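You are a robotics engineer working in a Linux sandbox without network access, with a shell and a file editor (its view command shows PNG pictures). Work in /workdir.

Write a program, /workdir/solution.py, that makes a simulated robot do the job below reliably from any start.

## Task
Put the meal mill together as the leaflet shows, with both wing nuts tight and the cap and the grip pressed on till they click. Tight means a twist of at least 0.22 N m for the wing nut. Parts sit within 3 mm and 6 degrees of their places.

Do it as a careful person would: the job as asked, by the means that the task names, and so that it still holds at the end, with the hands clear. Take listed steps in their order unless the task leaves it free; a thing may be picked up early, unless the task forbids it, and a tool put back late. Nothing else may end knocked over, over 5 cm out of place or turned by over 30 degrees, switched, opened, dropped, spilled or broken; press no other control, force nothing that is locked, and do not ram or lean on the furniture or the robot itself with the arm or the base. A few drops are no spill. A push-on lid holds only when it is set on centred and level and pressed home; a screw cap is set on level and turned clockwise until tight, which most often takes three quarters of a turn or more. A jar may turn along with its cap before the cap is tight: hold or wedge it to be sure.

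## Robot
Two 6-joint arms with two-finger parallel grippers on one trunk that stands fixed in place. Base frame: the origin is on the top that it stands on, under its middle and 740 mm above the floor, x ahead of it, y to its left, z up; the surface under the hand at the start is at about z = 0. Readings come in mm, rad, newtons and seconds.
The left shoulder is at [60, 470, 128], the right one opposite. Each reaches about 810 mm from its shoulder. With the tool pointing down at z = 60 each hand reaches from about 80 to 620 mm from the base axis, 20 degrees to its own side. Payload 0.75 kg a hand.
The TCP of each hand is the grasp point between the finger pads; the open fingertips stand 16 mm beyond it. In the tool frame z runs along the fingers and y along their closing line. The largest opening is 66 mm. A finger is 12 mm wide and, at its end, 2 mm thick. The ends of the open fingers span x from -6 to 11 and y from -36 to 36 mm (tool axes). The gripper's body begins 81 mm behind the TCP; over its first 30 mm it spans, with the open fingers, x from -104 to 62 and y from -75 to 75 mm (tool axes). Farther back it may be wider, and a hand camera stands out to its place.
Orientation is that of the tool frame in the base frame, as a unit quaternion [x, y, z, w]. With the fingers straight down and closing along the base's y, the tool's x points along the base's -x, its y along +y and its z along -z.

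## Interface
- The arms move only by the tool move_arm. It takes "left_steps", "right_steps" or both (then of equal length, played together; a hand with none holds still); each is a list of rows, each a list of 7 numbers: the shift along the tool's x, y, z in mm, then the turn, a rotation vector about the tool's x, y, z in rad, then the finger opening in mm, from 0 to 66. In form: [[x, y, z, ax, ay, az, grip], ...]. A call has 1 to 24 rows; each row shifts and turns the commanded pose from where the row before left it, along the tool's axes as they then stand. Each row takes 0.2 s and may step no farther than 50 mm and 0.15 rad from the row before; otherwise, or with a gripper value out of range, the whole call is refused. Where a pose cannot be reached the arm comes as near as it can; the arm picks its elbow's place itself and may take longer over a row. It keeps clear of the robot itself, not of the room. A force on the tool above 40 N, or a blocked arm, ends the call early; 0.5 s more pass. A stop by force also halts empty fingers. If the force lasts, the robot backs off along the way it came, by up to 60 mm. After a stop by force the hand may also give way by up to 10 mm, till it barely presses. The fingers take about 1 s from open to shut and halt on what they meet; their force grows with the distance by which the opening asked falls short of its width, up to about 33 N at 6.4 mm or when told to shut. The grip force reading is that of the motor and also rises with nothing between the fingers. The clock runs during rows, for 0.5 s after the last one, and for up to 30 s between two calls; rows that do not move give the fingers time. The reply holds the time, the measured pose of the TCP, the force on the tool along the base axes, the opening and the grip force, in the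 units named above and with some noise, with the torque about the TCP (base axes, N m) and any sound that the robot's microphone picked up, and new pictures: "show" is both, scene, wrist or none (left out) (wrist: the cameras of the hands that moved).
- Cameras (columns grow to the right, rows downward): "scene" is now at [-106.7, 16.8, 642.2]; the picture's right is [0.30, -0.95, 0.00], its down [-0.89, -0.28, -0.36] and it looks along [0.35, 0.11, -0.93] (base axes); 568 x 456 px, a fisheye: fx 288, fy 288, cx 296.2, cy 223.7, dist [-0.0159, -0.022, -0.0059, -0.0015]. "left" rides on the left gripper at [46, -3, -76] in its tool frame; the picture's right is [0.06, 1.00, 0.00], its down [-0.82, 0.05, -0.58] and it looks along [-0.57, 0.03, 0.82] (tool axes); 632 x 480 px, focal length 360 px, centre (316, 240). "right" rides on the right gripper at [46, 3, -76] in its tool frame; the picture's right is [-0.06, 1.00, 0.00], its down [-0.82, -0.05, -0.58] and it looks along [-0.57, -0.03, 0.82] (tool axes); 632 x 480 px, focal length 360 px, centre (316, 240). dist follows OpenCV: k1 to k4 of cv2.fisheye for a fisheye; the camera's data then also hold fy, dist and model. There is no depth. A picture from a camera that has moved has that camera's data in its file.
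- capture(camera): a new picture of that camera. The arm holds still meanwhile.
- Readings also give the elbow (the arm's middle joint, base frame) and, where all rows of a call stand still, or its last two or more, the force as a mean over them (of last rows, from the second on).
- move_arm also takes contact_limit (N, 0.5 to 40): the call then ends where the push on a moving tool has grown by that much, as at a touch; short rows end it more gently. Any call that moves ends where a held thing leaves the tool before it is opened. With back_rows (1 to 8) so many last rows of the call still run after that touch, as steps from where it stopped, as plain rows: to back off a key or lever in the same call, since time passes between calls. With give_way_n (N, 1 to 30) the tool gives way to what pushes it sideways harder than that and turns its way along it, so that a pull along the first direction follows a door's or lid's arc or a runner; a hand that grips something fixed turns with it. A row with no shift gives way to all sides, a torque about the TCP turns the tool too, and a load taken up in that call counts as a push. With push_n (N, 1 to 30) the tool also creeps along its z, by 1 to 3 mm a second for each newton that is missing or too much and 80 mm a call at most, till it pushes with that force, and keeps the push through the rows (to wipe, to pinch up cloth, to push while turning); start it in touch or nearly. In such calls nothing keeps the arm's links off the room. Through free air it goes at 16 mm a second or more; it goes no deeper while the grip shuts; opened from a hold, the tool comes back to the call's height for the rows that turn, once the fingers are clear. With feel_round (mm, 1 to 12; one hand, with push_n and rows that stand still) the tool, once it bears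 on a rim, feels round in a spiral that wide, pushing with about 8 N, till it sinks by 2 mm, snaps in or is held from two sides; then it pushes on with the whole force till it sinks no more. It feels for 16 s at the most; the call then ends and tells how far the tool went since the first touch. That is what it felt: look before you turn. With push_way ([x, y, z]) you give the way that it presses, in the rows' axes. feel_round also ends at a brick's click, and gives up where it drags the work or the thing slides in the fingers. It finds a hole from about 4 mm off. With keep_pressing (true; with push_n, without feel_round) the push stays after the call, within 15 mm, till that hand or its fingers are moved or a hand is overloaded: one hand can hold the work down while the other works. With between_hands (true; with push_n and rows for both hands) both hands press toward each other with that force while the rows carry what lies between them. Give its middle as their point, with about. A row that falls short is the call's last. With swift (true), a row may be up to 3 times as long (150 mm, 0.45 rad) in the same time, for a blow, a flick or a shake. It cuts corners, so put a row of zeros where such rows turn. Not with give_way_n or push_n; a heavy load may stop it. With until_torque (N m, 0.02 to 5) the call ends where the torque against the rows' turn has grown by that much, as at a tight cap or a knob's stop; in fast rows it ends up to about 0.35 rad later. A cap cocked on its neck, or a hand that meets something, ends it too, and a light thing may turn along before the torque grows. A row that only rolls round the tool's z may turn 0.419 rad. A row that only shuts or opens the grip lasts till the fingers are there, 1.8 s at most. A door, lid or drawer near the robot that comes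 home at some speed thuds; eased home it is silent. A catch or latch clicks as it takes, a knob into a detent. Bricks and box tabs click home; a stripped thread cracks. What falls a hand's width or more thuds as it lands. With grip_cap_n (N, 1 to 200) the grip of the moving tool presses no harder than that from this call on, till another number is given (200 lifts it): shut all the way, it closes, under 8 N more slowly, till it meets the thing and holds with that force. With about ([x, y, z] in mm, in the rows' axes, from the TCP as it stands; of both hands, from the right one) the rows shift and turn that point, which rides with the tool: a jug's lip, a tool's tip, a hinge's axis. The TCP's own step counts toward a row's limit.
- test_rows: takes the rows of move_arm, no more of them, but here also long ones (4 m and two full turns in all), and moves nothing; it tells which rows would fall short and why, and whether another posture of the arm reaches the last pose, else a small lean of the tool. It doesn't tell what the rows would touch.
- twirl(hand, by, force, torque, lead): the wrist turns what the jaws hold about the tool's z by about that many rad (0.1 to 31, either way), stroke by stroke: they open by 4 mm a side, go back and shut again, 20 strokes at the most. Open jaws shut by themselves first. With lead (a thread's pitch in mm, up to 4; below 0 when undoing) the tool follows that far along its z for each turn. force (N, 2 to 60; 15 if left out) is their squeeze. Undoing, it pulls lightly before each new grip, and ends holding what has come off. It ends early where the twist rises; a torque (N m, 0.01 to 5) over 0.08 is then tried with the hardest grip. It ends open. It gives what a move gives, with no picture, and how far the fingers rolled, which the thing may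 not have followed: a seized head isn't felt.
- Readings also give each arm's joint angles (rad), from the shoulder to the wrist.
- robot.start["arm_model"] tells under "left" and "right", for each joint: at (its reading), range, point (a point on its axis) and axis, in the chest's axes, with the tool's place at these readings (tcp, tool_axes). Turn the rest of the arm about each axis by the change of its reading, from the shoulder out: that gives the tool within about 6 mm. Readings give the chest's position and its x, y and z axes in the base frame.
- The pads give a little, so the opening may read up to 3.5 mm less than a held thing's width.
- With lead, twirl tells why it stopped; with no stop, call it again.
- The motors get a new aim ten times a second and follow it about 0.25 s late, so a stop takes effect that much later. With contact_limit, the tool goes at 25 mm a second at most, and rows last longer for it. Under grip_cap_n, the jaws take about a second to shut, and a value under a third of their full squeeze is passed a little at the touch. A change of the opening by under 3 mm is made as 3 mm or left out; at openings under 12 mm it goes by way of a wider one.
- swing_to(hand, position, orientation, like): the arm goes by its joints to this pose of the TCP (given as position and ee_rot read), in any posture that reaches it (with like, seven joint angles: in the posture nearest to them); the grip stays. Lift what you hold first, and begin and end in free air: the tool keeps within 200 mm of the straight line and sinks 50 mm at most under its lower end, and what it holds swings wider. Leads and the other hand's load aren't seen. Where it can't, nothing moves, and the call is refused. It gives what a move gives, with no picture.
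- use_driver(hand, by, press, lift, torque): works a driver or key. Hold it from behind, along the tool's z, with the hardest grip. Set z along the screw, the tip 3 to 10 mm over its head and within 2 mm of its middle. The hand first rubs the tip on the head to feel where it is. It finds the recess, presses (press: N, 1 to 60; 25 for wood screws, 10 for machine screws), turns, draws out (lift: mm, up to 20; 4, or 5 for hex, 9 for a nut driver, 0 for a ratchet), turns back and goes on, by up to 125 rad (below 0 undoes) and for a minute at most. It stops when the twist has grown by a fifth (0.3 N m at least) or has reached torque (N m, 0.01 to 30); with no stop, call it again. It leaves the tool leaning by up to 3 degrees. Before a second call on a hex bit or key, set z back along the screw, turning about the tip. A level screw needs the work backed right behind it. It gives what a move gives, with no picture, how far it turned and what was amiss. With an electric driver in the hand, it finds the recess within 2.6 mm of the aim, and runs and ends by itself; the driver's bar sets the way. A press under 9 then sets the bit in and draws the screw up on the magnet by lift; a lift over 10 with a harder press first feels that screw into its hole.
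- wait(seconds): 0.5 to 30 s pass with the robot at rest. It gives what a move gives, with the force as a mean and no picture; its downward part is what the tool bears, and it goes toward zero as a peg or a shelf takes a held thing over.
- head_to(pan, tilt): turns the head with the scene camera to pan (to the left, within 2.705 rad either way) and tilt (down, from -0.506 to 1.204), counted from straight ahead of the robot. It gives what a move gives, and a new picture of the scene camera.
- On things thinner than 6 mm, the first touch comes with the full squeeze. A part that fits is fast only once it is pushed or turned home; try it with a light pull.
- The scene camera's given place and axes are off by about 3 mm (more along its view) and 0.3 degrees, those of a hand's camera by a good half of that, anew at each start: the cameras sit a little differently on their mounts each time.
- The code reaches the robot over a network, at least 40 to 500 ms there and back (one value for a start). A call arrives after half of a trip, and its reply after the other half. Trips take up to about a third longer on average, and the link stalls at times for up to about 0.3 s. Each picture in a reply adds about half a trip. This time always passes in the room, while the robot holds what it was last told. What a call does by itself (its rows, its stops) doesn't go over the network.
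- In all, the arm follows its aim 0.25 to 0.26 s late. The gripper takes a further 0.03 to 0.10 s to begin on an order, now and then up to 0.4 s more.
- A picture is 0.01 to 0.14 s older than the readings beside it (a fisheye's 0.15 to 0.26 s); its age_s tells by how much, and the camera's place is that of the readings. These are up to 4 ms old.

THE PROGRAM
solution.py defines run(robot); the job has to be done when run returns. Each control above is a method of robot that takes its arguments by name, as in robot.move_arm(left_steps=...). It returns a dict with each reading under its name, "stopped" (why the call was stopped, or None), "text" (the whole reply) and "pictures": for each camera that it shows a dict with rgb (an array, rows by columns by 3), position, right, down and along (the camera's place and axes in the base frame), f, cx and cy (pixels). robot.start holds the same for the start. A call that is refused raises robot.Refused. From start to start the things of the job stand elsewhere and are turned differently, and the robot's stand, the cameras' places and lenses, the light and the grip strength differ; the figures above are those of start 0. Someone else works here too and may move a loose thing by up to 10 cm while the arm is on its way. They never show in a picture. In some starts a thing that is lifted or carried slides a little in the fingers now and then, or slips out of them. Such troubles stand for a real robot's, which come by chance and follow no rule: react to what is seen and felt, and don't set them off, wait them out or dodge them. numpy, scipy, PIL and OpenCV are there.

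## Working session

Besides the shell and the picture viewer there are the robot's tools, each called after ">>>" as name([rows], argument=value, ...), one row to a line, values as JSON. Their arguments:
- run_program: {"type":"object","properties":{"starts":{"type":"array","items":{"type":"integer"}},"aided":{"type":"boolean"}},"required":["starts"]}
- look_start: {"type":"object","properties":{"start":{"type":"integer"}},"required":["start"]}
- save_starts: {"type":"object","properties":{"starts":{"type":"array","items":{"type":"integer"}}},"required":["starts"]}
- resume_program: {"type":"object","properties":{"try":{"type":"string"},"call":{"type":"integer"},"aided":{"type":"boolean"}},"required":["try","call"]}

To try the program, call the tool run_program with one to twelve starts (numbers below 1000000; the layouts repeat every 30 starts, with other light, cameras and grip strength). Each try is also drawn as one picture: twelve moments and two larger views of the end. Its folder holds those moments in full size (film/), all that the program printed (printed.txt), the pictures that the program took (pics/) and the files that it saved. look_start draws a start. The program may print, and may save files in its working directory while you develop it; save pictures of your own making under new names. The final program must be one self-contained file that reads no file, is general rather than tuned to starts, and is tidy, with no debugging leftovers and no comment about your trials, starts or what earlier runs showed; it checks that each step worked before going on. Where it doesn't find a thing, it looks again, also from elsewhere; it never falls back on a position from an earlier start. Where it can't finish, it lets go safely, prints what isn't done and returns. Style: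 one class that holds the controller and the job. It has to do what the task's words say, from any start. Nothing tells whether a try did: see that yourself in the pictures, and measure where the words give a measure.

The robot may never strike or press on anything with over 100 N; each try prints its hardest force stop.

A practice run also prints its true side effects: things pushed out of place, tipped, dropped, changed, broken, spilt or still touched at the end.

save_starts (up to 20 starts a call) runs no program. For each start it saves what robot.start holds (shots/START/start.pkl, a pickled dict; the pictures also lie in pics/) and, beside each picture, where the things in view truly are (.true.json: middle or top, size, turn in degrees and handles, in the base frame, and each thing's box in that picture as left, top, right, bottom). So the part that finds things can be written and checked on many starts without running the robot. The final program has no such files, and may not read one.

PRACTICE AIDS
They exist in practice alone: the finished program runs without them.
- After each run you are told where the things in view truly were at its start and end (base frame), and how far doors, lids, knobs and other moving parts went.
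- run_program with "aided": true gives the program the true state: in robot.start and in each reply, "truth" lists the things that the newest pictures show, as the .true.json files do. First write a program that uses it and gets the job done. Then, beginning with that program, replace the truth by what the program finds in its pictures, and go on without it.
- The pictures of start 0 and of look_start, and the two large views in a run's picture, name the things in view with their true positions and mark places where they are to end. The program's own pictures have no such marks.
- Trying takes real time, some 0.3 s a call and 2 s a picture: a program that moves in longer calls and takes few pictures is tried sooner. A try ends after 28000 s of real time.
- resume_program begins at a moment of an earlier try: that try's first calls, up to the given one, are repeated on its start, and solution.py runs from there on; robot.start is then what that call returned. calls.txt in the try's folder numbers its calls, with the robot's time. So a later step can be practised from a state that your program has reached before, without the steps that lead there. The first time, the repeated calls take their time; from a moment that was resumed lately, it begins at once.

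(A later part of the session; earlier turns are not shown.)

```bash
cd /workdir && cat src/d_job.py
```

```text
# --------------------------------------------------------------------------- the job

DOWN = np.array([0.0, 0.0, -1.0])
ROOM_LOW, ROOM_HIGH = np.array([-900.0, -900.0, -9.0]), np.array([395.0, 740.0, 2000.0])
WORK_AREA = np.array(list(product(range(-320, 321, 40), range(-500, 501, 40), [10])), float)
APPROACH = 55.0
TURNING = ('shaft', 'cone burr', 'worm', 'setting ring', 'crank', 'cap', 'grip')


def stage(name, base, seat, gates, entry=None, way=DOWN, drop=2.0, order=None, nose=(0, 0, 0)):
    """One part's place in the frame of its base, and the way in.

    Gates are the distances before the seat at which it has to find a close fit, and entry
    is where it is still clear of everything. It may be let go drop mm before the seat.
    """
    return Record(name=name, base=base, seat=seat, gates=gates, entry=entry or gates[0] + 22, way=np.array(way),
                  drop=drop, order=order or KINDS[name].order, nose=nose)


STAGES = [
    stage('shaft', 'mill', shift(z=52), (22,), 57, nose=(0, 0, 38)),
    stage('pan', 'mill', shift(-22, 0, 8.5) @ rz(-pi / 2), (88,), 100, (1.0, 0, 0), nose=(0, 45, 34)),
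    stage('cone burr', 'shaft', shift(z=28), (168, 138, 68), drop=20),
    stage('worm', 'shaft', shift(z=62), (134, 104, 34), drop=12),
    stage('ring burr', 'mill', shift(z=80) @ rz(pi / 2), (15,), 195, drop=6),
    stage('hopper', 'mill', shift(z=96), (51, 12), 178, nose=(0, 0, 66)),
    stage('spacer', 'mill', shift(0, POST, 162), (46,)),
    stage('spacer', 'mill', shift(0, -POST, 162), (46,)),
    stage('bridge', 'mill', shift(z=182), (66, 26)),
    stage('bush', 'shaft', shift(z=130), (66, 36, 10)),
    stage('wing nut', 'mill', shift(0, POST, 192), (16,), order=ROUND),
    stage('wing nut', 'mill', shift(0, -POST, 192), (16,), order=ROUND),
    stage('setting ring', 'shaft', shift(z=152), (44, 14)),
    stage('crank', 'shaft', shift(z=166), (30, 17)),
    stage('cap', 'shaft', shift(z=180), (16,)),
    stage('grip', 'crank', shift(CRANK_ARM, 0, 14), (31,)),
]


class Assembler:
    """Controls both arms and does the job."""

    def __init__(self, robot):
        self.robot = robot
        self.random = np.random.default_rng(0)
        self.things = []
        self.sightings = []
        self.table_colour = {}
        self.mill = None
        self.arms = {}
        for hand in SIDE:
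            read = reading_pose(robot.start, hand)
            lens = inv(read) @ camera_pose(robot.start['pictures'][hand])
            self.arms[hand] = Record(
                given_lens=lens, lens=lens, base=np.eye(4), offsets=np.zeros(6), mount=np.eye(4), trim=np.eye(4),
                aim=read, joints=backward(hand, read), goal=None, way=np.zeros(6), lag=np.zeros(6), order=FULL_OPENING,
                opening=robot.start[hand + '_opening'], load=None, held=None,
                rest=backward(hand, shift(250, -450 * SIDE[hand], 330) @ pointing(0.3 * SIDE[hand], 0)))

    # ------------------------------------------------------------------------ moving

    def pose_at(self, hand, joints=None):
        """The true pose of the tool at these joint readings, or at the present ones."""
        arm = self.arms[hand]
        joints = arm.joints if joints is None else joints
        return arm.base @ forward(hand, joints + arm.offsets) @ arm.mount @ arm.trim

    def joints_for(self, hand, pose):
        arm = self.arms[hand]
        return backward(hand, inv(arm.base) @ pose @ inv(arm.mount @ arm.trim)) - arm.offsets

    def note(self, reply):
        """Takes in the readings of a reply."""
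        self.reply = reply
        for hand, arm in self.arms.items():
            self.note_pose(hand, reading_pose(reply, hand))
            arm.opening = reply[hand + '_opening']

    def note_pose(self, hand, read):
        arm = self.arms[hand]
        joints = backward(hand, read)
        arm.joints = np.where(np.isnan(joints), arm.joints, joints)
        if arm.load is not None:
            arm.load.pose = self.pose_at(hand) @ arm.held

    def send(self, hand, aims, **options):
        """Commands a row for each aim. Returns whether all of them were carried out."""
        arm, rows = self.arms[hand], []
        for aim in aims:
            step = step_of(inv(arm.aim) @ aim)
            count = int(max(norm(step[:3]) / 49, norm(step[3:]) / 0.148)) + 1
            for pose in between(arm.aim, aim, count):
                rows.append([*map(float, step_of(inv(arm.aim) @ pose)), float(arm.order)])
                arm.aim = pose
        for first in range(0, len(rows), 24):
            reply = self.robot.move_arm(**{hand + '_steps': rows[first:first + 24]}, **options)
            self.note(reply)
            if reply['stopped'] or 'as far as the arm can' in reply['text']:
                arm.aim = reading_pose(reply, hand)
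                return False
        return True

    def follow(self, hand, path, touching=False, onward=False, **options):
        """Leads the joints along a path, allowing for their sag and for their friction.

        An onward path begins where the last one was to end, so a push is kept up.
        """
        arm, aims = self.arms[hand], []
        last, run = arm.goal if onward else arm.joints, np.zeros(6)
        for joints in path:
            change, last = joints - last, joints
            arm.way = np.clip(arm.way + change / 0.002, -1, 1)
            run = np.where(run * change < 0, 0, run) + change
            aims.append(joints + arm.lag + JOINT_FRICTION * arm.way)
        done = self.send(hand, forward(hand, aims), **options)
        arm.goal = last if done else arm.joints
        if done and not touching:
            arm.lag = np.clip(arm.lag + 0.8 * (abs(run) > 0.005) * (last - arm.joints), -0.06, 0.06)
        return done

    def straight(self, hand, pose, pace=10.0, **options):
        """Moves the tool along a straight line, by about pace mm a row."""
        start = self.pose_at(hand, self.arms[hand].goal if options.get('onward') else None)
        step = step_of(inv(start) @ pose)
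        count = int(max(norm(step[:3]), 200 * norm(step[3:])) / pace) + 1
        path = self.joints_for(hand, between(start, pose, count))
        path = path[np.cumsum(joint_room(path) < -0.12) == 0]
        return len(path) > 0 and self.follow(hand, path, **options) and len(path) == count

    def error_from(self, hand, pose, way=DOWN):
        """How far the tool is from a pose; an error along way counts half."""
        error = step_of(inv(pose) @ self.pose_at(hand))
        offset = pose[:3, :3] @ error[:3]
        return max(norm(np.cross(offset, way)), abs(offset @ way) / 2, norm(error[3:]) * 45)

    def settle(self, hand, pose, way=DOWN, back=7.0, tolerance=0.6, tries=5):
        """Brings the tool exactly to a pose, with all joints arriving as if it went on along way."""
        goal = self.joints_for(hand, pose)
        before = self.joints_for(hand, shift(*(-back * way)) @ pose)
        if min(joint_room(goal), joint_room(before)) < -0.12:
            return np.inf
        before -= 0.007 * np.where(goal > before, 1, -1)
        for _ in range(tries):
            lead = int(norm((before - self.arms[hand].joints) * JOINT_LEVER) / 15) + 2
            self.follow(hand, [*np.linspace(self.arms[hand].joints, before, lead)[1:], before,
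                               *np.linspace(before, goal, 6)[1:]])
            if self.error_from(hand, pose, way) < tolerance:
                break
        return self.error_from(hand, pose, way)

    def open_to(self, hand, opening, **options):
        arm = self.arms[hand]
        arm.order = float(np.clip(opening, 0, FULL_OPENING))
        self.send(hand, [arm.aim] * 2, **options)

    def fixtures(self, without=()):
        """Points on all that stands still."""
        clouds = [placed(t.pose, t.kind.cloud) for t in self.things if not any(t is w for w in without)]
        clouds += [MAST, *(PEDESTAL + shoulder * (1, 1, 0) for shoulder in SHOULDER.values())]
        return np.concatenate(clouds).astype(np.float32)

    def arm_cloud(self, hand, joints):
        elbow, wrist, _ = (frame[:3, 3] for frame in links(hand, joints + self.arms[hand].offsets))
        return np.concatenate([placed(self.pose_at(hand, joints), HAND_CLOUD), rod_cloud(elbow, wrist, 36),
                               rod_cloud(SHOULDER[hand], elbow, 45)]).astype(np.float32)

    def obstacles(self, hand):
        """Points on all that this hand could hit."""
        other = OTHER[hand]
        return np.r_[self.fixtures([self.arms[hand].load]), self.arm_cloud(other, self.arms[other].joints)]

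    def clearance(self, hand, joints, points, opening=None, floor=0.0, enough=40.0):
        """The least gap between the arm, at these joints, and the points, the table or the walls."""
        arm = self.arms[hand]
        opening = arm.order if opening is None else opening
        elbow, wrist, tool = links(hand, joints + arm.offsets)
        elbow, wrist, tool = elbow[:3, 3], wrist[:3, 3], arm.base @ tool @ arm.mount
        corners = HAND_CORNERS + np.outer(HAND_CORNERS[:, 2] > -60, (0, opening / 2, 0)) * np.sign(HAND_CORNERS)
        corners = placed(tool, corners)
        if arm.load is not None:
            load = box_corners(arm.load.kind.mesh.corners)
            corners = np.r_[corners, placed(tool @ arm.held, load)]
        reach = np.r_[corners, [wrist, elbow]] - self.mill.pose[:3, 3]
        gaps = [enough, corners[:, 2].min() - floor, (ROOM_HIGH - reach).min()]
        near = within(points, corners.min(0) - enough, corners.max(0) + enough)
        if arm.load is not None:
            inside = placed(inv(tool @ arm.held), near)
            gaps.append(np.maximum(load.min(0) - inside, inside - load.max(0)).max(1).min(initial=enough))
        near = ((near - tool[:3, 3]) @ tool[:3, :3]).astype(np.float32)
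        gaps.append(gap(within(near, (-107 - enough, -999, -999), (68 + enough, 999, enough - 64)), BODY_PLANES) - 2)
        near[:, 1] = abs(near[:, 1]) - opening / 2
        gaps.append(gap(within(near, np.array([-27, 0, -75]) - enough, np.array([27, 24, 16]) + enough), FINGER_PLANES))
        for start, end, radius in ((wrist, elbow, 40), (elbow, 0.6 * elbow + 0.4 * SHOULDER[hand], 44)):
            near = within(points, np.minimum(start, end) - radius - enough, np.maximum(start, end) + radius + enough)
            near = near - start
            share = np.clip(near @ (end - start) / norm(end - start) ** 2, 0, 1)
            gaps.append(norm(near - share[:, None] * (end - start), axis=1).min(initial=99) - radius)
        return min(gaps)

    def allowed(self, hand, joints):
        """Whether the robot lets the hand come this near to the foot of its own arm."""
        pose = forward(hand, joints)
        if norm((placed(pose, HAND_CLOUD) - SHOULDER[hand])[:, :2], axis=1).min() > 135:
            return True
        row = [*map(float, step_of(inv(self.arms[hand].aim) @ pose)), 40.0]
        return 'body' not in self.robot.test_rows(**{hand + '_steps': [row]})['text']

    def route(self, hand, goal, margin):
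        """Joint positions by which the arm gets to goal without touching anything, or None."""
        arm, points = self.arms[hand], self.obstacles(hand)
        ends = np.array([arm.joints, goal])
        end_gaps = np.array([self.clearance(hand, q, points, enough=margin + 3) for q in ends])
        end_spots = forward(hand, ends)[:, :3, 3]

        def free(joints):
            away = norm(end_spots - forward(hand, joints)[:3, 3], axis=1)
            need = min(margin, (end_gaps - 3 + 0.12 * away).min())
            return self.clearance(hand, joints, points, enough=margin) >= need

        nodes = [arm.rest]
        for end in ends:
            pose = self.pose_at(hand, end)
            nodes += [self.joints_for(hand, shift(z=rise) @ pose @ shift(z=-back))
                      for rise, back in ((25, 0), (60, 0), (130, 0), (0, 40), (40, 70))]
            nodes += [end - (0, lift, bend, 0, 0, 0)
                      for lift, bend in ((0.15, 0), (0.35, 0), (0.7, 0), (0.6, -0.4), (0.2, 0.5))]
        for extra in (0, 25, 60, 120):
            mixes = self.random.uniform(size=(extra, 6))
            nodes += list(ends[0] * mixes + ends[1] * (1 - mixes) - (0, 0.4, 0, 0, 0, 0)
                          + self.random.normal(size=(extra, 6)) * 0.35)
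            nodes = [q for q in nodes if joint_room(q) > 0 and free(q)]
            graph = np.array([*ends, *nodes])
            lengths = norm((graph[:, None] - graph) * JOINT_LEVER, axis=2) + 30
            tested = set()
            while True:
                total, before = dijkstra(lengths, indices=1, return_predecessors=True)
                if np.isinf(total[0]):
                    break
                chain = [0]
                while chain[-1] != 1:
                    chain.append(before[chain[-1]])
                for a, b in zip(chain, chain[1:]):
                    if (a, b) not in tested:
                        tested.add((a, b))
                        steps = np.linspace(graph[a], graph[b], int(lengths[a, b] / 20) + 2)[1:-1]
                        if not all(free(q) for q in self.random.permutation(steps)):
                            lengths[a, b] = lengths[b, a] = 0
                            break
                else:
                    return graph[chain]
        return None

    def travel(self, hand, goal, margin=25.0):
        """Takes the arm through free air to the joint position goal."""
        route = self.route(hand, goal, margin) if joint_room(goal) > -0.12 else None
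        if route is None:
            return False
        path = []
        for first, last in zip(route, route[1:]):
            count = int(norm((last - first) * JOINT_LEVER) / 32) + 3
            path += [first + (last - first) * (1 - np.cos(pi * (i + 1) / count)) / 2 for i in range(count)]
        self.arms[hand].trim = np.eye(4)
        return self.follow(hand, path)

    def park(self, hand):
        arm = self.arms[hand]
        if abs(arm.joints - arm.rest).max() > 0.1:
            self.travel(hand, arm.rest)
```

```bash
cd /workdir && cat src/e_look.py src/f_plan.py
```

```text
    # ----------------------------------------------------------------------- looking

    def look(self, camera):
        """Takes a picture and gives it its true pose, its edges and its colours."""
        picture = self.robot.capture(camera=camera)['pictures'][camera]
        image = cv2.GaussianBlur(picture['rgb'].astype(np.float32), (0, 0), 0.7)
        view = Record(camera=camera, image=image, focal=picture['f'], dist=picture.get('dist'),
                      centre=np.array([picture['cx'], picture['cy']]) - 0.5, pose=camera_pose(picture), screens=[])
        if camera in SIDE:
            arm, other = self.arms[camera], OTHER[camera]
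            self.note_pose(camera, view.pose @ inv(arm.given_lens))
            view.joints, view.pose = arm.joints, self.pose_at(camera) @ arm.lens
            view.screens = [facing(solid(*fingers(arm.opening, 0.9)), inv(arm.lens)),
                            facing(solid(*fingers(self.arms[other].opening, 1.5), *HAND_BODY),
                                   inv(view.pose) @ self.pose_at(other))]
        self.digest(view)
        return view

    def digest(self, view):
        view.clear = np.ones(view.image.shape[:2], np.float32)
        for screen in view.screens:
            view.clear *= 1 - silhouette(view, screen)
        view.edges = edge_map(view.image) * view.clear[..., None]
        spots = self.shown(view, view.pose, WORK_AREA + (self.mill.pose[:3, 3] if self.mill else (300, 0, 0)))[1]
        if len(spots) > 15 or view.camera not in self.table_colour:
            self.table_colour[view.camera] = np.median(view.image[spots[:, 1], spots[:, 0]], axis=0)
        view.colours = colour_maps(view.image, view.clear, self.table_colour[view.camera])

    @staticmethod
    def shown(view, pose, points, border=4):
        """Which points this view's camera would show from a pose, and their pixels."""
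        seen = placed(inv(pose), points)
        pixels = np.round(project(view, seen).clip(-9, 9999)).astype(int)
        shown = (seen[:, 2] > 1) & in_picture(view, pixels, border)
        shown[shown] = view.clear[pixels[shown, 1], pixels[shown, 0]] > 0
        return shown, pixels[shown]

    def viewpoints(self, hand, target, distances, elevations, rolls=(0,), turn=15):
        """The joint positions at which the hand's camera looks at a point."""
        distance, elevation, heading, roll = np.array(
            list(product(distances, elevations, range(0, 360, turn), rolls)), float).T
        tools = pointing(radians(heading), radians(55 - elevation)) @ rz(radians(roll))
        cameras = tools @ self.arms[hand].lens
        tools[:, :3, 3] = target - cameras[:, :3, 3] - cameras[:, :3, 2] * distance[:, None]
        joints = self.joints_for(hand, tools)
        return joints[joint_room(joints) > 0.05]

    def face(self, hand, target, radius, distances, elevations, cost_of, keep_off=(), floor=50.0):
        """Takes the hand's camera to a clear view of a point. cost_of judges the lines of sight."""
        arm = self.arms[hand]
        choices = self.viewpoints(hand, target, distances, elevations)
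        eyes = (self.pose_at(hand, choices) @ arm.lens)[:, :3, 3]
        costs = cost_of(target - eyes) + norm((choices - arm.joints) * JOINT_LEVER, axis=1) / 3000
        points = np.concatenate([self.obstacles(hand), *keep_off])
        around = points[norm(points - target, axis=1) > radius] - target
        tries = 3
        for i in np.argsort(costs):
            ray = unit(eyes[i] - target)
            ahead = around[(around @ ray > 0) & (around @ ray < norm(eyes[i] - target))]
            if (tries and norm(np.cross(ahead, ray), axis=1).min(initial=99) > 9
                    and self.clearance(hand, choices[i], points, FULL_OPENING, floor, 22) >= 22
                    and self.allowed(hand, choices[i])):
                arm.order, tries = FULL_OPENING, tries - 1
                if self.travel(hand, choices[i]):
                    return True
        return False

    # ------------------------------------------------------------------- calibrating

    def find_mill(self):
        """Finds the mill's body, the largest red thing, with the head's camera."""
        kind = KINDS['mill']
        for pan, tilt in ((0.0, 1.1), (0.3, 0.95), (-0.3, 0.95)):
            self.note(self.robot.head_to(pan=pan, tilt=tilt))
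            view = self.look('scene')
            spots = ground(view, np.dstack(np.indices(view.clear.shape)[::-1]), 40)
            red = (view.colours['red'] > 0.5) & (abs(spots - (375, 0, 40)) < (275, 450, 1)).all(2)
            count, _, sizes, centres = cv2.connectedComponentsWithStats(
                cv2.morphologyEx(red.astype(np.uint8), cv2.MORPH_OPEN, np.ones((5, 5))))
            if count > 1:
                x, y, _ = ground(view, centres[1 + sizes[1:, cv2.CC_STAT_AREA].argmax()], 45)
                mill = Record(name='mill', kind=kind, seated=True)
                starts = [shift(x, y) @ rz(radians(yaw)) for yaw in range(-40, 41, 10)]
                if locate([view], mill, starts, 30, (10, 10, 0, 0, 0, 0.2)) > 0.4:
                    self.mill = mill
                    self.things.append(mill)
                    return True
        return False

    def fit_lens(self, hand, views):
        """Finds where the camera truly sits on the hand, from the open fingers in its pictures."""
        arm, steps = self.arms[hand], []
        for view in views:
            seen = Record(**{**vars(view), 'pose': arm.given_lens, 'screens': [], 'edges': edge_map(view.image)})
            tips = Record(kind=Record(mesh=solid(*fingers(FULL_OPENING, 0, FINGER)), colour=None), pose=np.eye(4))
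            offset, _ = best_shift(seen, tips.kind, tips.pose, 20)
            free = loose(seen, (2, 2, 2, 0.003, 0.003, 0.003), seen.pose)
            free.step[:2] = -offset * 100 / seen.focal
            seen.pose = seen.pose @ nudge(free.step)
            refine([seen], [tips], [free], (10, 6, 4, 3, 2, 2))
            steps.append(free.step)
        arm.lens = arm.given_lens @ nudge(np.median(steps, axis=0))

    def sight_mill(self, view):
        """Finds the mill in a hand's picture and keeps that for the calibration."""
        mill = self.mill
        offset, _ = best_shift(view, mill.kind, mill.pose, 60)
        view.pose = view.pose @ nudge([0, 0, 0, offset[1] / view.focal, -offset[0] / view.focal, 0])
        refine([view], [mill], [loose(view, (30, 30, 30, 0.2, 0.2, 0.2), mill.pose @ shift(z=70))],
               (14, 10, 7, 5, 3, 2, 2))
        if mill.fit > 0.4 and mill.count > 300:
            self.sightings.append((view.camera, view.joints, inv(view.pose) @ mill.pose))

    def fit_arms(self):
        """Finds the joint offsets, the hands' mounts and the mill's pose that suit all sightings."""
        first, middle = self.mill.pose, shift(z=70)

        def apply(x):
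            self.mill.pose = shift(x[0], x[1]) @ first @ rz(x[2] / 300)
            for (hand, arm), (offsets, mount, base) in zip(self.arms.items(), x[3:].reshape(2, 3, 6)):
                shoulder = shift(*SHOULDER[hand])
                arm.offsets, arm.mount = offsets / 150, nudge(mount / (3, 3, 3, 1000, 1000, 1000))
                arm.base = shoulder @ nudge(base / (5, 5, 5, 1500, 1500, 1500)) @ inv(shoulder)

        def residuals(x):
            apply(x)
            errors = np.array([inv(self.mill.pose @ middle) @ self.pose_at(hand, joints) @ self.arms[hand].lens
                               @ seen @ middle for hand, joints, seen in self.sightings])
            return np.r_[(step_of(errors) * (1, 1, 1, 120, 120, 120)).ravel(), 0.06 * x]

        result = least_squares(residuals, np.zeros(39), loss='soft_l1')
        apply(result.x)
        return result.fun[:-39].reshape(-1, 6)

    def tour(self, hand, goals):
        """Takes a picture from each of some joint positions high over the table."""
        arm, goals, views = self.arms[hand], list(goals), []
        while goals:
            goal = goals.pop(int(norm((goals - arm.joints) * JOINT_LEVER, axis=1).argmin()))
            if self.travel(hand, goal, 35):
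                views.append(self.look(hand))
        self.park(hand)
        return views

    def calibrate(self):
        """Shows the mill to each hand's camera from widely different postures. Returns the views."""
        views = []
        for hand in SIDE:
            points, choices = self.obstacles(hand), []
            for distance in range(280, 700, 50):
                if len(choices) < 120 or distance < 450:
                    choices += [q for q in self.viewpoints(hand, placed(self.mill.pose, (0, 0, 70)), [distance],
                                                           range(15, 90, 8), (-30, 0, 30))
                                if self.clearance(hand, q, points, floor=225) >= 36]
            choices, chosen = np.array(choices), [self.arms[hand].joints]
            for _ in range(9):
                chosen.append(choices[norm(choices[:, None] - chosen, axis=2).min(1).argmax()])
            own = self.tour(hand, chosen[1:])
            for view in own:
                self.sight_mill(view)
            self.fit_lens(hand, own)
            views += own
        self.misfit = self.fit_arms()
        for view in views:
            view.pose = self.pose_at(view.camera, view.joints) @ self.arms[view.camera].lens
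        return views

    # ----------------------------------------------------------------- finding things

    def covered(self, view, pose, spots):
        """Which spots this view's camera would show well from a pose."""
        rays = pose[:3, 3] - spots
        return self.shown(view, pose, spots, 30)[0] & (norm(rays, axis=1) < 560) & (unit(rays)[:, 2] > 0.7)

    def survey(self, views):
        """Adds views from above till they show each spot of the work area twice."""
        spots = placed(self.mill.pose, WORK_AREA)
        for hand in SIDE:
            sample = next(view for view in views if view.camera == hand)
            own = spots[:, 1] * SIDE[hand] < 20
            points = self.obstacles(hand)
            choices = np.concatenate([self.viewpoints(hand, spot, (400,), (65, 85), turn=45)
                                      for spot in spots[own][::5]])
            cover = np.array([self.covered(sample, pose, spots) & own
                              for pose in self.pose_at(hand, choices) @ self.arms[hand].lens])
            need, goals = 2.0 - sum(self.covered(view, view.pose, spots) for view in views), []
            while len(goals) < 6:
                gains = cover @ need.clip(0, 2) ** 2
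                best = gains.argmax()
                if gains[best] < 12:
                    break
                if self.clearance(hand, choices[best], points, floor=215) >= 36:
                    goals.append(choices[best])
                    need -= cover[best]
                cover[norm(choices - choices[best], axis=1) < 0.25] = False
            views += self.tour(hand, goals)
        return views

    def inspect(self, thing):
        """Looks closely at a loose part, and finds out where and how it rests."""
        kind, middle = thing.kind, middle_of(thing)
        nearest = 130 + kind.radius * 1.3
        for hand in sorted(SIDE, key=lambda hand: norm(SHOULDER[hand] - middle)):
            self.park(OTHER[hand])
            steep = 62 if thing.name == 'shaft' else 75
            if self.face(hand, middle, kind.radius + 12, np.array([0, 40, 90]) + nearest, (42, 54, 64, 75, 85),
                         lambda rays: abs(np.degrees(np.arcsin(unit(rays)[:, 2])) + steep) / 40
                         + norm(rays, axis=1) / 150):
                view = self.look(hand)
                x, y, _ = middle
                level = max(0.0, placed(thing.pose, kind.mesh.corners)[:, 2].min())
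                starts = [thing.pose]
                if thing.name != 'shaft':
                    starts += resting_poses(kind, x, y, level)
                else:
                    starts += [thing.pose @ rz(radians(yaw)) for yaw in range(15, 90, 15)]
                locate([view], thing, starts, 14, (5, 5, 0.5, 0.002, 0.002, 0.2))
                if thing.name == 'wing nut' and thing.fit < 0.6:
                    centre = shift(*middle_of(thing))
                    starts = [thing.pose @ shift(z=10) @ ry(nod) @ rz(roll) @ shift(z=-10)
                              for roll in (-0.5, -0.25, 0, 0.25, 0.5) for nod in (-0.3, 0, 0.3)]
                    locate([view], thing, starts, 5, (5, 5, 2, 0.2, 0.2, 0.2))
                return thing.score > 0.35
        return False

    # ---------------------------------------------------------------------- planning

    def named(self, name):
        return next(thing for thing in self.things if thing.name == name)

    def seat_of(self, step):
        return self.named(step.base).pose @ step.seat

    def way_of(self, step):
        return self.mill.pose[:3, :3] @ step.way

    def pan_corridor(self):
        """Points on the table in front of the mill, where the pan has to pass."""
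        return placed(self.mill.pose, list(product(range(-190, -60, 10), range(-40, 41, 10), [10])))

    def free_spots(self, thing):
        """Some spots of the table, well apart, where a part could be set down."""
        spots = placed(self.mill.pose, WORK_AREA)
        spots = spots[(spots[:, 0] > 80) & (spots[:, 0] < 560) & (abs(WORK_AREA[:, 1]) < 440)]
        points = self.fixtures([thing])
        if not self.named('pan').seated:
            points = np.r_[points, self.pan_corridor()]
        room = cKDTree(points[points[:, 2] < 260, :2][::3]).query(spots[:, :2])[0] - thing.kind.radius
        merit = np.where(room > 16, room.clip(0, 90) - 0.12 * abs(spots[:, 1]), -np.inf)
        chosen = []
        while len(chosen) < 10 and merit.max() > -np.inf:
            chosen.append(spots[merit.argmax()])
            merit[norm(spots - chosen[-1], axis=1) < 110] = -np.inf
        return chosen

    def first_costs(self, hand, tools, grips, rise):
        """The least that grips at these tool poses can cost: by reach, lean and the table alone."""
        costs = np.full(tools.shape[:-2], np.inf)
        lowest = (tools[..., 2, :3] @ HAND_CORNERS.T.astype(tools.dtype)).min(-1) + tools[..., 2, 3]
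        widths = np.array([grip.width for grip in grips])[:, None]
        slant = abs(tools[..., 2, 1])
        fine = (lowest - slant * (widths / 2 + 7) > 1.2) & (slant < 0.5) & (tools[..., 2, 2] < 0.2)
        room = np.minimum(joint_room(self.joints_for(hand, tools[fine])),
                          joint_room(self.joints_for(hand, shift(*rise) @ tools[fine])))
        costs[fine] = np.where(room > 0.02, 0.03 / (room.clip(0, 1) + 0.05), np.inf)
        return costs + 2 * slant * (widths > 5) + np.array([grip.cost for grip in grips])[:, None] / 2

    def least_gap(self, hand, poses, points, opening):
        """The least clearance at some tool poses; the test ends at the first one that fails."""
        least = 12.0
        for joints in self.joints_for(hand, np.array(poses)):
            if joint_room(joints) < -0.05:
                return 0.0
            least = min(least, self.clearance(hand, joints, points, opening, enough=least))
            if least < 1.2 or not self.allowed(hand, joints):
                return 0.0
        return least

    def table_cost(self, hand, kind, pose, grip, points):
        """What the lack of room adds to the cost of a grip on a part that rests at this pose."""
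        tool, opening = pose @ grip.pose, min(FULL_OPENING, grip.width + 14)
        poses = [tool @ shift(z=-back) for back in (0, 20, APPROACH)]
        least = self.least_gap(hand, poses, np.r_[points, placed(pose, kind.cloud).astype(np.float32)], opening)
        least = min(least, self.least_gap(hand, [shift(z=35) @ tool], points, grip.width))
        return 2.5 / least if least > 1.2 else np.inf

    def seat_cost(self, hand, step, seat, grip, points):
        """The same for a part on its way to the seat; also how far before it to let go."""
        way, kind, best = self.way_of(step), KINDS[step.name], (np.inf, 0.0)
        for drop in np.linspace(0, step.drop, int(step.drop / 4) + 2):
            pose = shift(*(-drop * way)) @ seat
            tool = pose @ grip.pose
            least = self.least_gap(hand, [tool, tool @ shift(z=-20), tool @ shift(z=-40)], points,
                                   min(FULL_OPENING, grip.width + 9))
            if least > 1.2:
                best = min(best, (2.5 / least + drop / 15, drop))
            if least > 5:
                break
        if best[0] < np.inf:
            poses = [shift(*(-ahead * way)) @ seat @ grip.pose
                     for ahead in np.linspace(step.entry, best[1], int(step.entry / 25) + 2)[:-1]]
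            least = self.least_gap(hand, poses, points, grip.width)
            best = (best[0] + 2.5 / least if least > 1.2 else np.inf, best[1])
        return best

    def plan(self, thing, step=None, without=()):
        """The first of the cheapest moves that bring a part to its seat, or just to a free spot.

        On its way the part may be set down on the table, to turn it or to change hands.
        """
        kind, grips, hands = thing.kind, thing.kind.grips, list(SIDE)
        points = self.fixtures([thing, *without])
        poses = np.array([grip.pose for grip in grips])[:, None]
        turns = rz(np.arange(kind.order) * 2 * pi / kind.order)
        places = [thing.pose]
        if thing.name != 'shaft':
            places += [pose for x, y, _ in self.free_spots(thing) for pose in resting_poses(kind, x, y, step=30)
                       if pose[2, 2] > -0.9]
        # costs[place, hand, grip, turn] start as lower bounds, and are made true where they matter.
        costs = np.array([[self.first_costs(hand, place @ turns @ poses, grips, (0, 0, 35)) for hand in hands]
                          for place in places])
        tables = Record(costs=costs, least=costs.min(-1), known=np.zeros(costs.shape, bool))
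        if step:
            seats = self.seat_of(step) @ rz(np.arange(step.order) * 2 * pi / step.order)
            costs = np.array([self.first_costs(hand, seats @ poses, grips, -step.entry * self.way_of(step))
                              for hand in hands]) + self.seat_bias(step, seats, poses)
            goals = Record(costs=costs, least=costs.min(-1), known=np.zeros(costs.shape, bool))
            drops = np.zeros(costs.shape)
        for _ in range(4000):
            # values[n][hand, grip] is the cost still to come for a held part, with n more stops allowed.
            values = [goals.least if step else tables.least[1:].min(0, initial=np.inf)]
            stops = []
            for _ in range(3 if step else 0):
                onward = (tables.least[1:] + values[-1]).min((1, 2), initial=np.inf)
                stops.append(tables.least[1:] + onward[:, None, None] + 2.5)
                values.append(np.minimum(values[0], stops[-1].min(0, initial=np.inf)))
            place, chain = 0, []
            for level in range(len(values) - 1, -1, -1):
                total = tables.least[place] + values[level]
                h, g = np.unravel_index(total.argmin(), total.shape)
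                if np.isinf(total[h, g]):
                    return None
                chain.append((place, h, g, tables.costs[place, h, g].argmin()))
                if step and values[level][h, g] == values[0][h, g]:
                    chain.append((h, g, goals.costs[h, g].argmin()))
                    break
                place = 1 + (stops[level - 1] if step else tables.least[1:])[:, h, g].argmin()
                chain.append((place, h, g, tables.costs[place, h, g].argmin()))
            unknown = [at for at in chain if not (tables if len(at) == 4 else goals).known[at]]
            for at in unknown:
                (h, g, k), book = at[-3:], tables if len(at) == 4 else goals
                if book is tables:
                    extra = self.table_cost(hands[h], kind, places[at[0]] @ turns[k], grips[g], points)
                else:
                    extra, drops[at] = self.seat_cost(hands[h], step, seats[k], grips[g], points)
                book.costs[at] += extra - (0.4 if book is tables else 0.8)
                book.known[at], book.least[at[:-1]] = True, book.costs[at[:-1]].min()
            if not unknown:
                (_, h, g, k), end = chain[:2]
                final = len(end) == 3
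                return Record(hand=hands[h], grip=grips[g], turn=turns[k], final=final, moves=len(chain) // 2,
                              goal=inv(self.seat_of(step)) @ seats[end[-1]] if final
                              else places[end[0]] @ turns[end[-1]], drop=drops[end] if final else 0.0)
        return None

    def seat_bias(self, step, seats, poses):
        """What a stage adds to the cost of each grip and turn at its seat."""
        lean = np.degrees(np.arccos(-poses[..., 2, 2]))
        if step.name == 'wing nut':
            return np.where(lean < 15, lean / 6, np.inf)
        if step.name == 'shaft':
            return 0.0
        return 0.0
```

```bash
cd /workdir && cat src/g_work.py tools/devjob.py tools/show.py tools/lg.sh tools/ed.py
```

```text
    # ---------------------------------------------------------------------- handling

    def track(self, hand, view):
        """Finds, in the hand's own picture, how its load lies in the fingers."""
        arm, tool = self.arms[hand], self.pose_at(hand)
        load, pivot = arm.load, tool @ shift(3, 0, 9)
        results, first = [], load.pose
        for nod, search in ((0, 0), (0, 30), (-0.2, 30), (0.2, 30), (-0.45, 30), (0.45, 30)):
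            load.pose = pivot @ ry(nod) @ inv(pivot) @ first
            refine([view], [load], [loose(load, (1.5, 0.5, 1.5, 0.02, 0.06, 0.03), pivot)], (7, 5, 3, 2), search=search)
            results.append((load.fit - 0.1 * abs(nod) - 0.001 * search, load.fit, load.pose))
            if max(result[1] for result in results) > 0.55:
                break
        _, load.fit, load.pose = max(results, key=lambda result: result[0])
        arm.held = inv(tool) @ load.pose
        return load.fit

    def sight(self, hands, focus, thing=None, sigma=None):
        """Fits the cameras, the shaft and one more thing to pictures of the mill near a point.

        The thing is the first hand's load, or a part that is given with its freedom.
        """
        views = [self.look(hand) for hand in hands]
        arm = self.arms[hands[0]]
        if arm.load is not None:
            self.track(hands[0], views[0])
        thing = thing or arm.load
        built = [t for t in self.things if t.seated and t is not thing]
        turning = [t for t in built if t.name in TURNING]
        turning.sort(key=lambda t: t.name != 'shaft')
        groups = [joined(g) for g in ([t for t in built if t.name not in TURNING], turning) if g]
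        items, results = [*views, *groups, thing], []
        first, lean = [item.pose for item in items], 0.003 if self.named('bush').seated else 0.02
        for search in (0, 18):
            for item, pose in zip(items, first):
                item.pose = pose
            freedoms = [loose(view, (2, 2, 2, 0.008, 0.008, 0.008), shift(*focus)) for view in views]
            freedoms += [loose(g, (0.1, 0.1, 0.1, lean, lean, 0.05), g.pose @ shift(z=15)) for g in groups[1:]]
            refine(views, groups, freedoms, (7, 5, 3), [thing], search=search)
            if thing is arm.load:
                thing.pose = views[0].pose @ inv(arm.lens) @ arm.held
            freedoms.append(loose(thing, sigma or (2, 2, 2, 0.02, 0.02, 0.02), shift(*middle_of(thing))))
            refine(views, [*groups, thing], freedoms, (6, 4, 3, 2, 2), focus=focus, search=search)
            merit = sum(t.fit for t in (*groups, thing)) - 0.002 * search
            results.append((merit, thing.fit, [item.pose for item in items]))
        _, thing.fit, poses = max(results, key=lambda result: result[0])
        for item, pose in zip(items, poses):
            item.pose = pose
        for part in turning[::-1]:
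            part.pose = groups[1].pose @ inv(turning[0].pose) @ part.pose
        self.trim(views)
        if thing is arm.load:
            arm.held = inv(self.pose_at(hands[0])) @ thing.pose
        return views

    def trim(self, views):
        """Corrects the hands' poses by what their pictures have shown."""
        for view in views:
            arm = self.arms[view.camera]
            arm.trim = arm.trim @ inv(self.pose_at(view.camera)) @ view.pose @ inv(arm.lens)

    def watch(self, hand, target, later):
        """Brings the other hand's camera to a side view of the work, clear of this hand's later poses."""
        own = unit(target - (self.pose_at(hand) @ self.arms[hand].lens)[:3, 3])
        keep_off = [self.arm_cloud(hand, q) for q in self.joints_for(hand, np.array(later)) if joint_room(q) > -0.5]
        return self.face(OTHER[hand], target, 22, (180, 220, 270, 330), (8, 18, 30, 42),
                         lambda rays: 2 * (unit(rays) @ own) ** 2 + norm(rays, axis=1) / 150 + abs(unit(rays)[:, 2]),
                         keep_off, 90)

    def pick(self, thing, move):
        """Takes a part up. Returns whether the hand holds it."""
        hand, grip = move.hand, move.grip
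        arm, kind = self.arms[hand], thing.kind
        thing.pose = thing.pose @ move.turn
        self.park(OTHER[hand])
        arm.order = min(FULL_OPENING, grip.width + 14)
        if not self.travel(hand, self.joints_for(hand, thing.pose @ grip.pose @ shift(z=-APPROACH))):
            return False
        self.straight(hand, thing.pose @ grip.pose @ shift(z=-32))
        view, before = self.look(hand), thing.pose
        locate([view], thing, [before], 4, (1.5, 1.5, 0.7, 0.002, 0.002, 0.03), level=False)
        self.report('pre-grasp', thing, before)
        if thing.score < 0.25:
            thing.pose = before
            self.straight(hand, self.pose_at(hand) @ shift(z=32 - APPROACH))
            return False
        goal = thing.pose @ grip.pose
        self.straight(hand, goal @ shift(z=-12), 7)
        self.straight(hand, goal, 4)
        if self.error_from(hand, goal, goal[:3, 2]) > 1.5:
            self.settle(hand, goal, goal[:3, 2], tolerance=1.2, tries=2)
        self.report('grasp', Record(pose=self.pose_at(hand)), goal)
        self.open_to(hand, 0)
        tool = self.pose_at(hand)
        if abs(arm.opening + 1.5 - grip.width) > 3 + grip.width / 8:
            self.open_to(hand, grip.width + 14)
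            self.straight(hand, tool @ shift(z=-APPROACH))
            return False
        arm.held = inv(tool) @ thing.pose
        arm.held[1, 3] = inv(grip.pose)[1, 3]
        arm.load = thing
        self.straight(hand, shift(z=35) @ tool, 6)
        before = thing.pose
        self.track(hand, self.look(hand))
        self.report('in hand', thing, before)
        return True

    def release(self, hand, width):
        """Lets the load go and backs away from it."""
        arm = self.arms[hand]
        arm.load = None
        self.open_to(hand, width + 9)
        self.straight(hand, self.pose_at(hand) @ shift(z=-40))

    def set_down(self, move):
        hand, arm = move.hand, self.arms[move.hand]
        thing, goal = arm.load, move.goal @ inv(arm.held)
        if not self.travel(hand, self.joints_for(hand, shift(z=35) @ goal)):
            return False
        self.track(hand, self.look(hand))
        goal = move.goal @ inv(arm.held)
        self.straight(hand, shift(z=10) @ goal, 7)
        self.straight(hand, shift(z=-0.5) @ goal, 3, touching=True)
        self.report('set down', thing, move.goal)
        self.release(hand, move.grip.width)
        thing.pose = move.goal
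        return True

    def advance(self, hand, goal, way):
        """Moves the load along its way to a pose, a little at a time. Returns by how much it falls short."""
        arm = self.arms[hand]
        distance = (goal - arm.load.pose)[:3, 3] @ way
        for ahead in np.linspace(distance, 0, int(abs(distance) / 16) + 2)[1:]:
            target = shift(*(-ahead * way)) @ goal
            self.straight(hand, target @ inv(arm.held), 2.5, touching=True, onward=True)
            if arm.load is None or (target - arm.load.pose)[:3, 3] @ way > 5.5:
                break
        return (goal - arm.load.pose)[:3, 3] @ way

    def insert(self, step, move):
        """Brings the load to its seat and lets go of it there."""
        hand, arm, way = move.hand, self.arms[move.hand], self.way_of(step)
        thing = arm.load

        def before_seat(distance):
            return self.seat_of(step) @ shift(*(-distance * step.seat[:3, :3].T @ step.way)) @ move.goal

        def tool_for(distance):
            return before_seat(distance) @ inv(arm.held)

        if not self.travel(hand, self.joints_for(hand, shift(z=30 * way[0]) @ tool_for(step.entry))):
            return False
        self.straight(hand, tool_for(step.entry))
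        hands = [hand]
        target = placed(before_seat(step.gates[0]), step.nose)
        if self.watch(hand, target, [tool_for(d) for d in (step.gates[0], 0)] + [tool_for(0) @ shift(z=-40)]):
            hands.append(OTHER[hand])
        if step.entry > step.gates[0] + 40:
            self.sight(hands, middle_of(thing))
            self.report('entry', thing, before_seat(step.entry))
        self.straight(hand, tool_for(step.gates[0] + 7))
        for number, gate in enumerate(step.gates):
            for attempt in range(4):
                if number == 0 or attempt:
                    self.report('unsighted', thing, before_seat(gate + 7))
                    self.sight(hands, placed(before_seat(gate), step.nose))
                    self.report('sighted', thing, before_seat(gate + 7))
                    miss = self.settle(hand, tool_for(gate + 3), way, 4.0)
                    self.report('settled %.2f' % miss, thing, before_seat(gate + 3))
                short = self.advance(hand, before_seat(max(gate - 8, move.drop)), way)
                self.report('gate %d short %.1f' % (gate, short), thing, before_seat(max(gate - 8, move.drop)))
                if short < 4:
                    break
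                self.straight(hand, shift(*(-7 * way)) @ self.pose_at(hand), 3, touching=True)
            else:
                return False
        short = self.advance(hand, before_seat(move.drop or -4), way)
        self.report('seat short %.1f' % short, thing, before_seat(0))
        if step.name == 'wing nut':
            return False
        self.release(hand, move.grip.width)
        thing.pose, thing.seated = before_seat(0), True
        self.sight(hands, middle_of(thing), thing, (1, 1, 3, 0.02, 0.02, 0.1))
        self.report('seated', thing, before_seat(0))
        return True

    def report(self, *_):
        pass

    def fit_part(self, step):
        """Does one stage of the leaflet."""
        side = np.sign(step.seat[1, 3])
        thing = max((t for t in self.things if t.name == step.name and not t.seated),
                    key=lambda t: side * t.pose[1, 3])
        for _ in range(6):
            if not self.inspect(thing):
                return False
            move = self.plan(thing, step)
            if move is None:
                return False
            if not self.pick(thing, move):
                continue
            if move.final:
                return self.insert(step, move)
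            if not self.set_down(move):
                return False
        return False
from dev import *
import io
NAME={'meal pan':'pan','mill shaft':'shaft','feed worm':'worm','crank grip':'grip','shaft cap':'cap'}
def truth_things(start):
    seen={}
    for c in ('scene','left','right'):
        for t in json.load(open(f'/workdir/shots/{start%30}/pics/000_{c}.true.json'))['things']: seen[(t['name'],tuple(t['centre']))]=t
    return list(seen.values())
def truth_pose(t):
    n=NAME.get(t['name'],t['name']);K=KINDS[n];c=np.array(t['centre'])
    yaw=radians(t['yaw'])+(pi/2 if n in('bridge','hopper') else 0)
    if t['tilt']<20: R=rz(yaw)
    elif t['tilt']>160: R=rz(yaw)@ry(pi)
    else: R=rz(yaw)@rx(radians(90 if n!='grip' else 87))@rz(-pi/2)
    return n,shift(*c)@R@shift(*-K.middle)
KINDS.setdefault('leaflet',Record(cloud=cloud_of(solid(box(150,330,130,600,0,250)),12)))
KINDS.setdefault('tin',Record(cloud=cloud_of(solid(lathe((80,0),(80,260),(0,260))),12)))
def new(n,T): return Record(name=n,kind=KINDS[n],pose=T,seated=False)
def keep_outs(M): return [new('leaflet',M),new('tin',M@shift(268,-490))]
def from_truth(L):
    out=[]
    for t in L:
        if t['name'] in('peg board','shaft block','bridge rest'): continue
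        n,T=truth_pose(t);out.append(new(n,T))
        if n=='shaft': out.append(new('block',T@shift(30,0,-6)@rz(pi/2)))
        if n=='bridge': out.append(new('rest',T@shift(0,0,-12)))
    return out
def start_no(): return int(os.getcwd().split('start')[-1].split('_')[0])
class Saver(pickle.Pickler):
    def persistent_id(self,o):
        if isinstance(o,Record):
            for n,k in KINDS.items():
                if k is o: return n
class Loader(pickle.Unpickler):
    def persistent_load(self,n): return KINDS[n]
def save(o,f):
    with open(f,'wb') as h: Saver(h).dump(o)
def load(f): return Loader(open(f,'rb')).load()
class Spy:
    "counts and logs the calls"
    def __init__(self,robot,job): self.r=robot;self.start=robot.start;self.Refused=robot.Refused;self.job=job;self.n=0;self.log=[];self.spent=0
    def __getattr__(self,name):
        f=getattr(self.r,name)
        def call(**k):
            t=time.time();r=f(**k);self.spent+=time.time()-t;self.n+=1;self.last=r
            if r.get('truth'): self.truth=r['truth']
            if name not in('capture','test_rows'):
                self.log.append(dict(n=self.n,name=name,args=k,reply={a:b for a,b in r.items() if a not in('pictures','truth')},aim={h:a.aim for h,a in self.job.arms.items()},lag={h:a.lag for h,a in self.job.arms.items()},way={h:a.way for h,a in self.job.arms.items()}))
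                extra=[l for l in r['text'].split('\n') if any(w in l.lower() for w in('click','thud','sound','felt','feel','crack','as far as','twist','slid'))]
                if r['stopped'] or extra: self.job.say('   [%d %s] %s %s'%(self.n,name,r['stopped'],' | '.join(extra)[:400]))
            return r
        return call
class Logged:
    "keeps every view, with the things as they were believed, for later study"
    tag=''
    def setup(self):
        self.robot=Spy(self.robot,self);self.views=[];self.t0=time.time();self.out=open('log.txt','w')
    def say(self,*a): print(*a,file=self.out,flush=True)
    def look(self,camera):
        v=super().look(camera);r=self.robot.last
        v.rgb=r['pictures'][camera]['rgb'];v.tag=self.tag;v.truth=r.get('truth');v.n=self.robot.n;v.pose0=v.pose;v.table=self.table_colour[camera]
        v.before=[(t.name,t.pose,t.seated) for t in self.things];self.pending=getattr(self,'pending',[])+[v]
        return v
    def flush(self,keep=False):
        os.makedirs('v',exist_ok=True)
        for v in getattr(self,'pending',[]):
            d={k:x for k,x in vars(v).items() if k not in('image','edges','clear','colours','rgb')};d['after']=[(t.name,t.pose,t.seated) for t in self.things]
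            d['png']=cv2.imencode('.png',v.rgb)[1];pickle.dump(d,open('v/%04d.pkl'%v.n,'wb'))
        self.pending=[]
    def report(self,what,thing,ref):
        e=step_of(inv(ref)@thing.pose);e[:3]=ref[:3,:3]@e[:3];e[3:]=np.degrees(ref[:3,:3]@e[3:])
        V=[v.n for v in getattr(self,'pending',[])];self.flush()
        self.say('  %4d %-22s d=%s r=%s fit %.2f sc %.2f open %s %s'%(self.robot.n,what,e[:3].round(1),e[3:].round(1),getattr(thing,'fit',0),getattr(thing,'score',0),[round(a.opening,1) for a in self.arms.values()],V or ''))
    def true(self,names):
        T=getattr(self.robot,'truth',None)
        if isinstance(T,dict): T=T['things']
        if isinstance(T,list): self.say('      TRUE',' ; '.join('%s %s y%d t%d'%(t['name'],np.round(t['centre']).astype(int),t['yaw'],t['tilt']) for t in T if NAME.get(t['name'],t['name']) in names and t['centre'][2]>24))
    def insert(self,step,move):
        r=super().insert(step,move);self.true((step.name,'shaft'));return r
    def inspect(self,thing):
        b=thing.pose;r=super().inspect(thing);self.report('inspect '+thing.name,thing,b);return r
    def plan(self,thing,step=None,**k):
        t=time.time();m=super().plan(thing,step,**k)
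        self.say('  plan',thing.name,'NONE' if m is None else '%s pitch %d final %s moves %d drop %.0f to %s'%(m.hand,round(np.degrees(np.arctan2(-m.grip.pose[2,0],-m.grip.pose[2,2]))),m.final,m.moves,m.drop,m.goal[:3,3].round()),'%.1fs'%(time.time()-t));return m
    def travel(self,hand,goal,*a,**k):
        r=super().travel(hand,goal,*a,**k)
        if not r: self.say('  travel failed',hand,np.round(goal,2))
        return r
    def checkpoint(self,name):
        self.flush();d={k:v for k,v in vars(self).items() if k not in('robot','views','out','pending','reply','t0')}
        save(dict(state=d,n=self.robot.n),f'ck_{name}.pkl');pickle.dump(self.robot.log,open('calls.pkl','wb'))
        self.say('CHECKPOINT',name,'call',self.robot.n,'real %.0f (robot %.0f) clock %.0f'%(time.time()-self.t0,self.robot.spent,self.reply['clock']))
    def restore(self,f):
        D=load(f);vars(self).update(D['state']);self.robot.n=D['n'];self.reply=self.robot.start
def load_view(run,n):
    if not os.path.isdir(run): run=glob.glob(f'/workdir/runs/{run}*')[0]
    v=Record(**pickle.load(open(f'{run}/v/{n:04d}.pkl','rb')));v.rgb=cv2.imdecode(v.png,1)
    v.image=cv2.GaussianBlur(v.rgb.astype(np.float32),(0,0),0.7);v.clear=np.ones(v.image.shape[:2],np.float32)
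    for s in v.screens: v.clear*=1-silhouette(v,s)
    v.edges=edge_map(v.image)*v.clear[...,None];v.colours=colour_maps(v.image,v.clear,v.table);return v
"show.py run scale crop name n n n ... : overlays of the believed poses"
from devjob import *
run,s,crop,name=sys.argv[1],float(sys.argv[2]),int(sys.argv[3]),sys.argv[4];ims=[];lab=[]
for a in sys.argv[5:]:
    v=load_view(run,int(a.rstrip('bn')));L=v.before if a.endswith('b') else v.after
    if a.endswith('b'): v.pose=v.pose0
    T=[Record(name=n,kind=KINDS[n],pose=p) for n,p,_ in L if hasattr(KINDS[n],'mesh')]
    c=[t for t in T if t.name==name]
    c.sort(key=lambda t:norm(placed(inv(v.pose),middle_of(t))[:2]));T=c+[t for t in T if t.name!=name]
    at=placed(c[0].pose,(0,0,0) if name=='shaft' and a.endswith('x') else c[0].kind.middle) if c else None
    ims.append(draw(v,T,s,crop or None,at=at,dots=not a.endswith('n')));lab.append(f'{a} {v.camera} {v.tag}')
mont(ims,'/workdir/view/a.png',min(len(ims),max(1,1900//ims[0].shape[1])),1,lab)
#!/bin/bash
# lg.sh run from-pattern max-lines
d=$(ls -d /workdir/runs/${1:-*}* | tail -1)
sed -E 's/ +/ /g; s/\[ /[/g; s/ \]/]/g; s/-0\. /0 /g; s/\. / /g; s/\.\]/]/g; s/ open \[[^]]*\]//; s/ fit 0.00 sc 0.00//; s/ sc [0-9.]+//' $d/log.txt | sed -n "/${2:-.}/,\$p" | awk '/travel failed|as far as/{n++; if(n>4) next} {print}' | cut -c1-${W:-150} | head -n ${3:-70}; tail -n 6 $d/printed.txt | cut -c1-200
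def sub(f,a,b):
    f='/workdir/src/'+f+'.py' if '.' not in f else '/workdir/'+f
    s=open(f).read();assert s.count(a)>=1,(f,a);open(f,'w').write(s.replace(a,b,1))
def cut(f,a,b,new=''):
    "replace from the start of a up to the start of b"
    f='/workdir/src/'+f+'.py' if '.' not in f else '/workdir/'+f
    s=open(f).read();i=s.index(a);j=s.index(b,i) if b else len(s);open(f,'w').write(s[:i]+new+s[j:])
```

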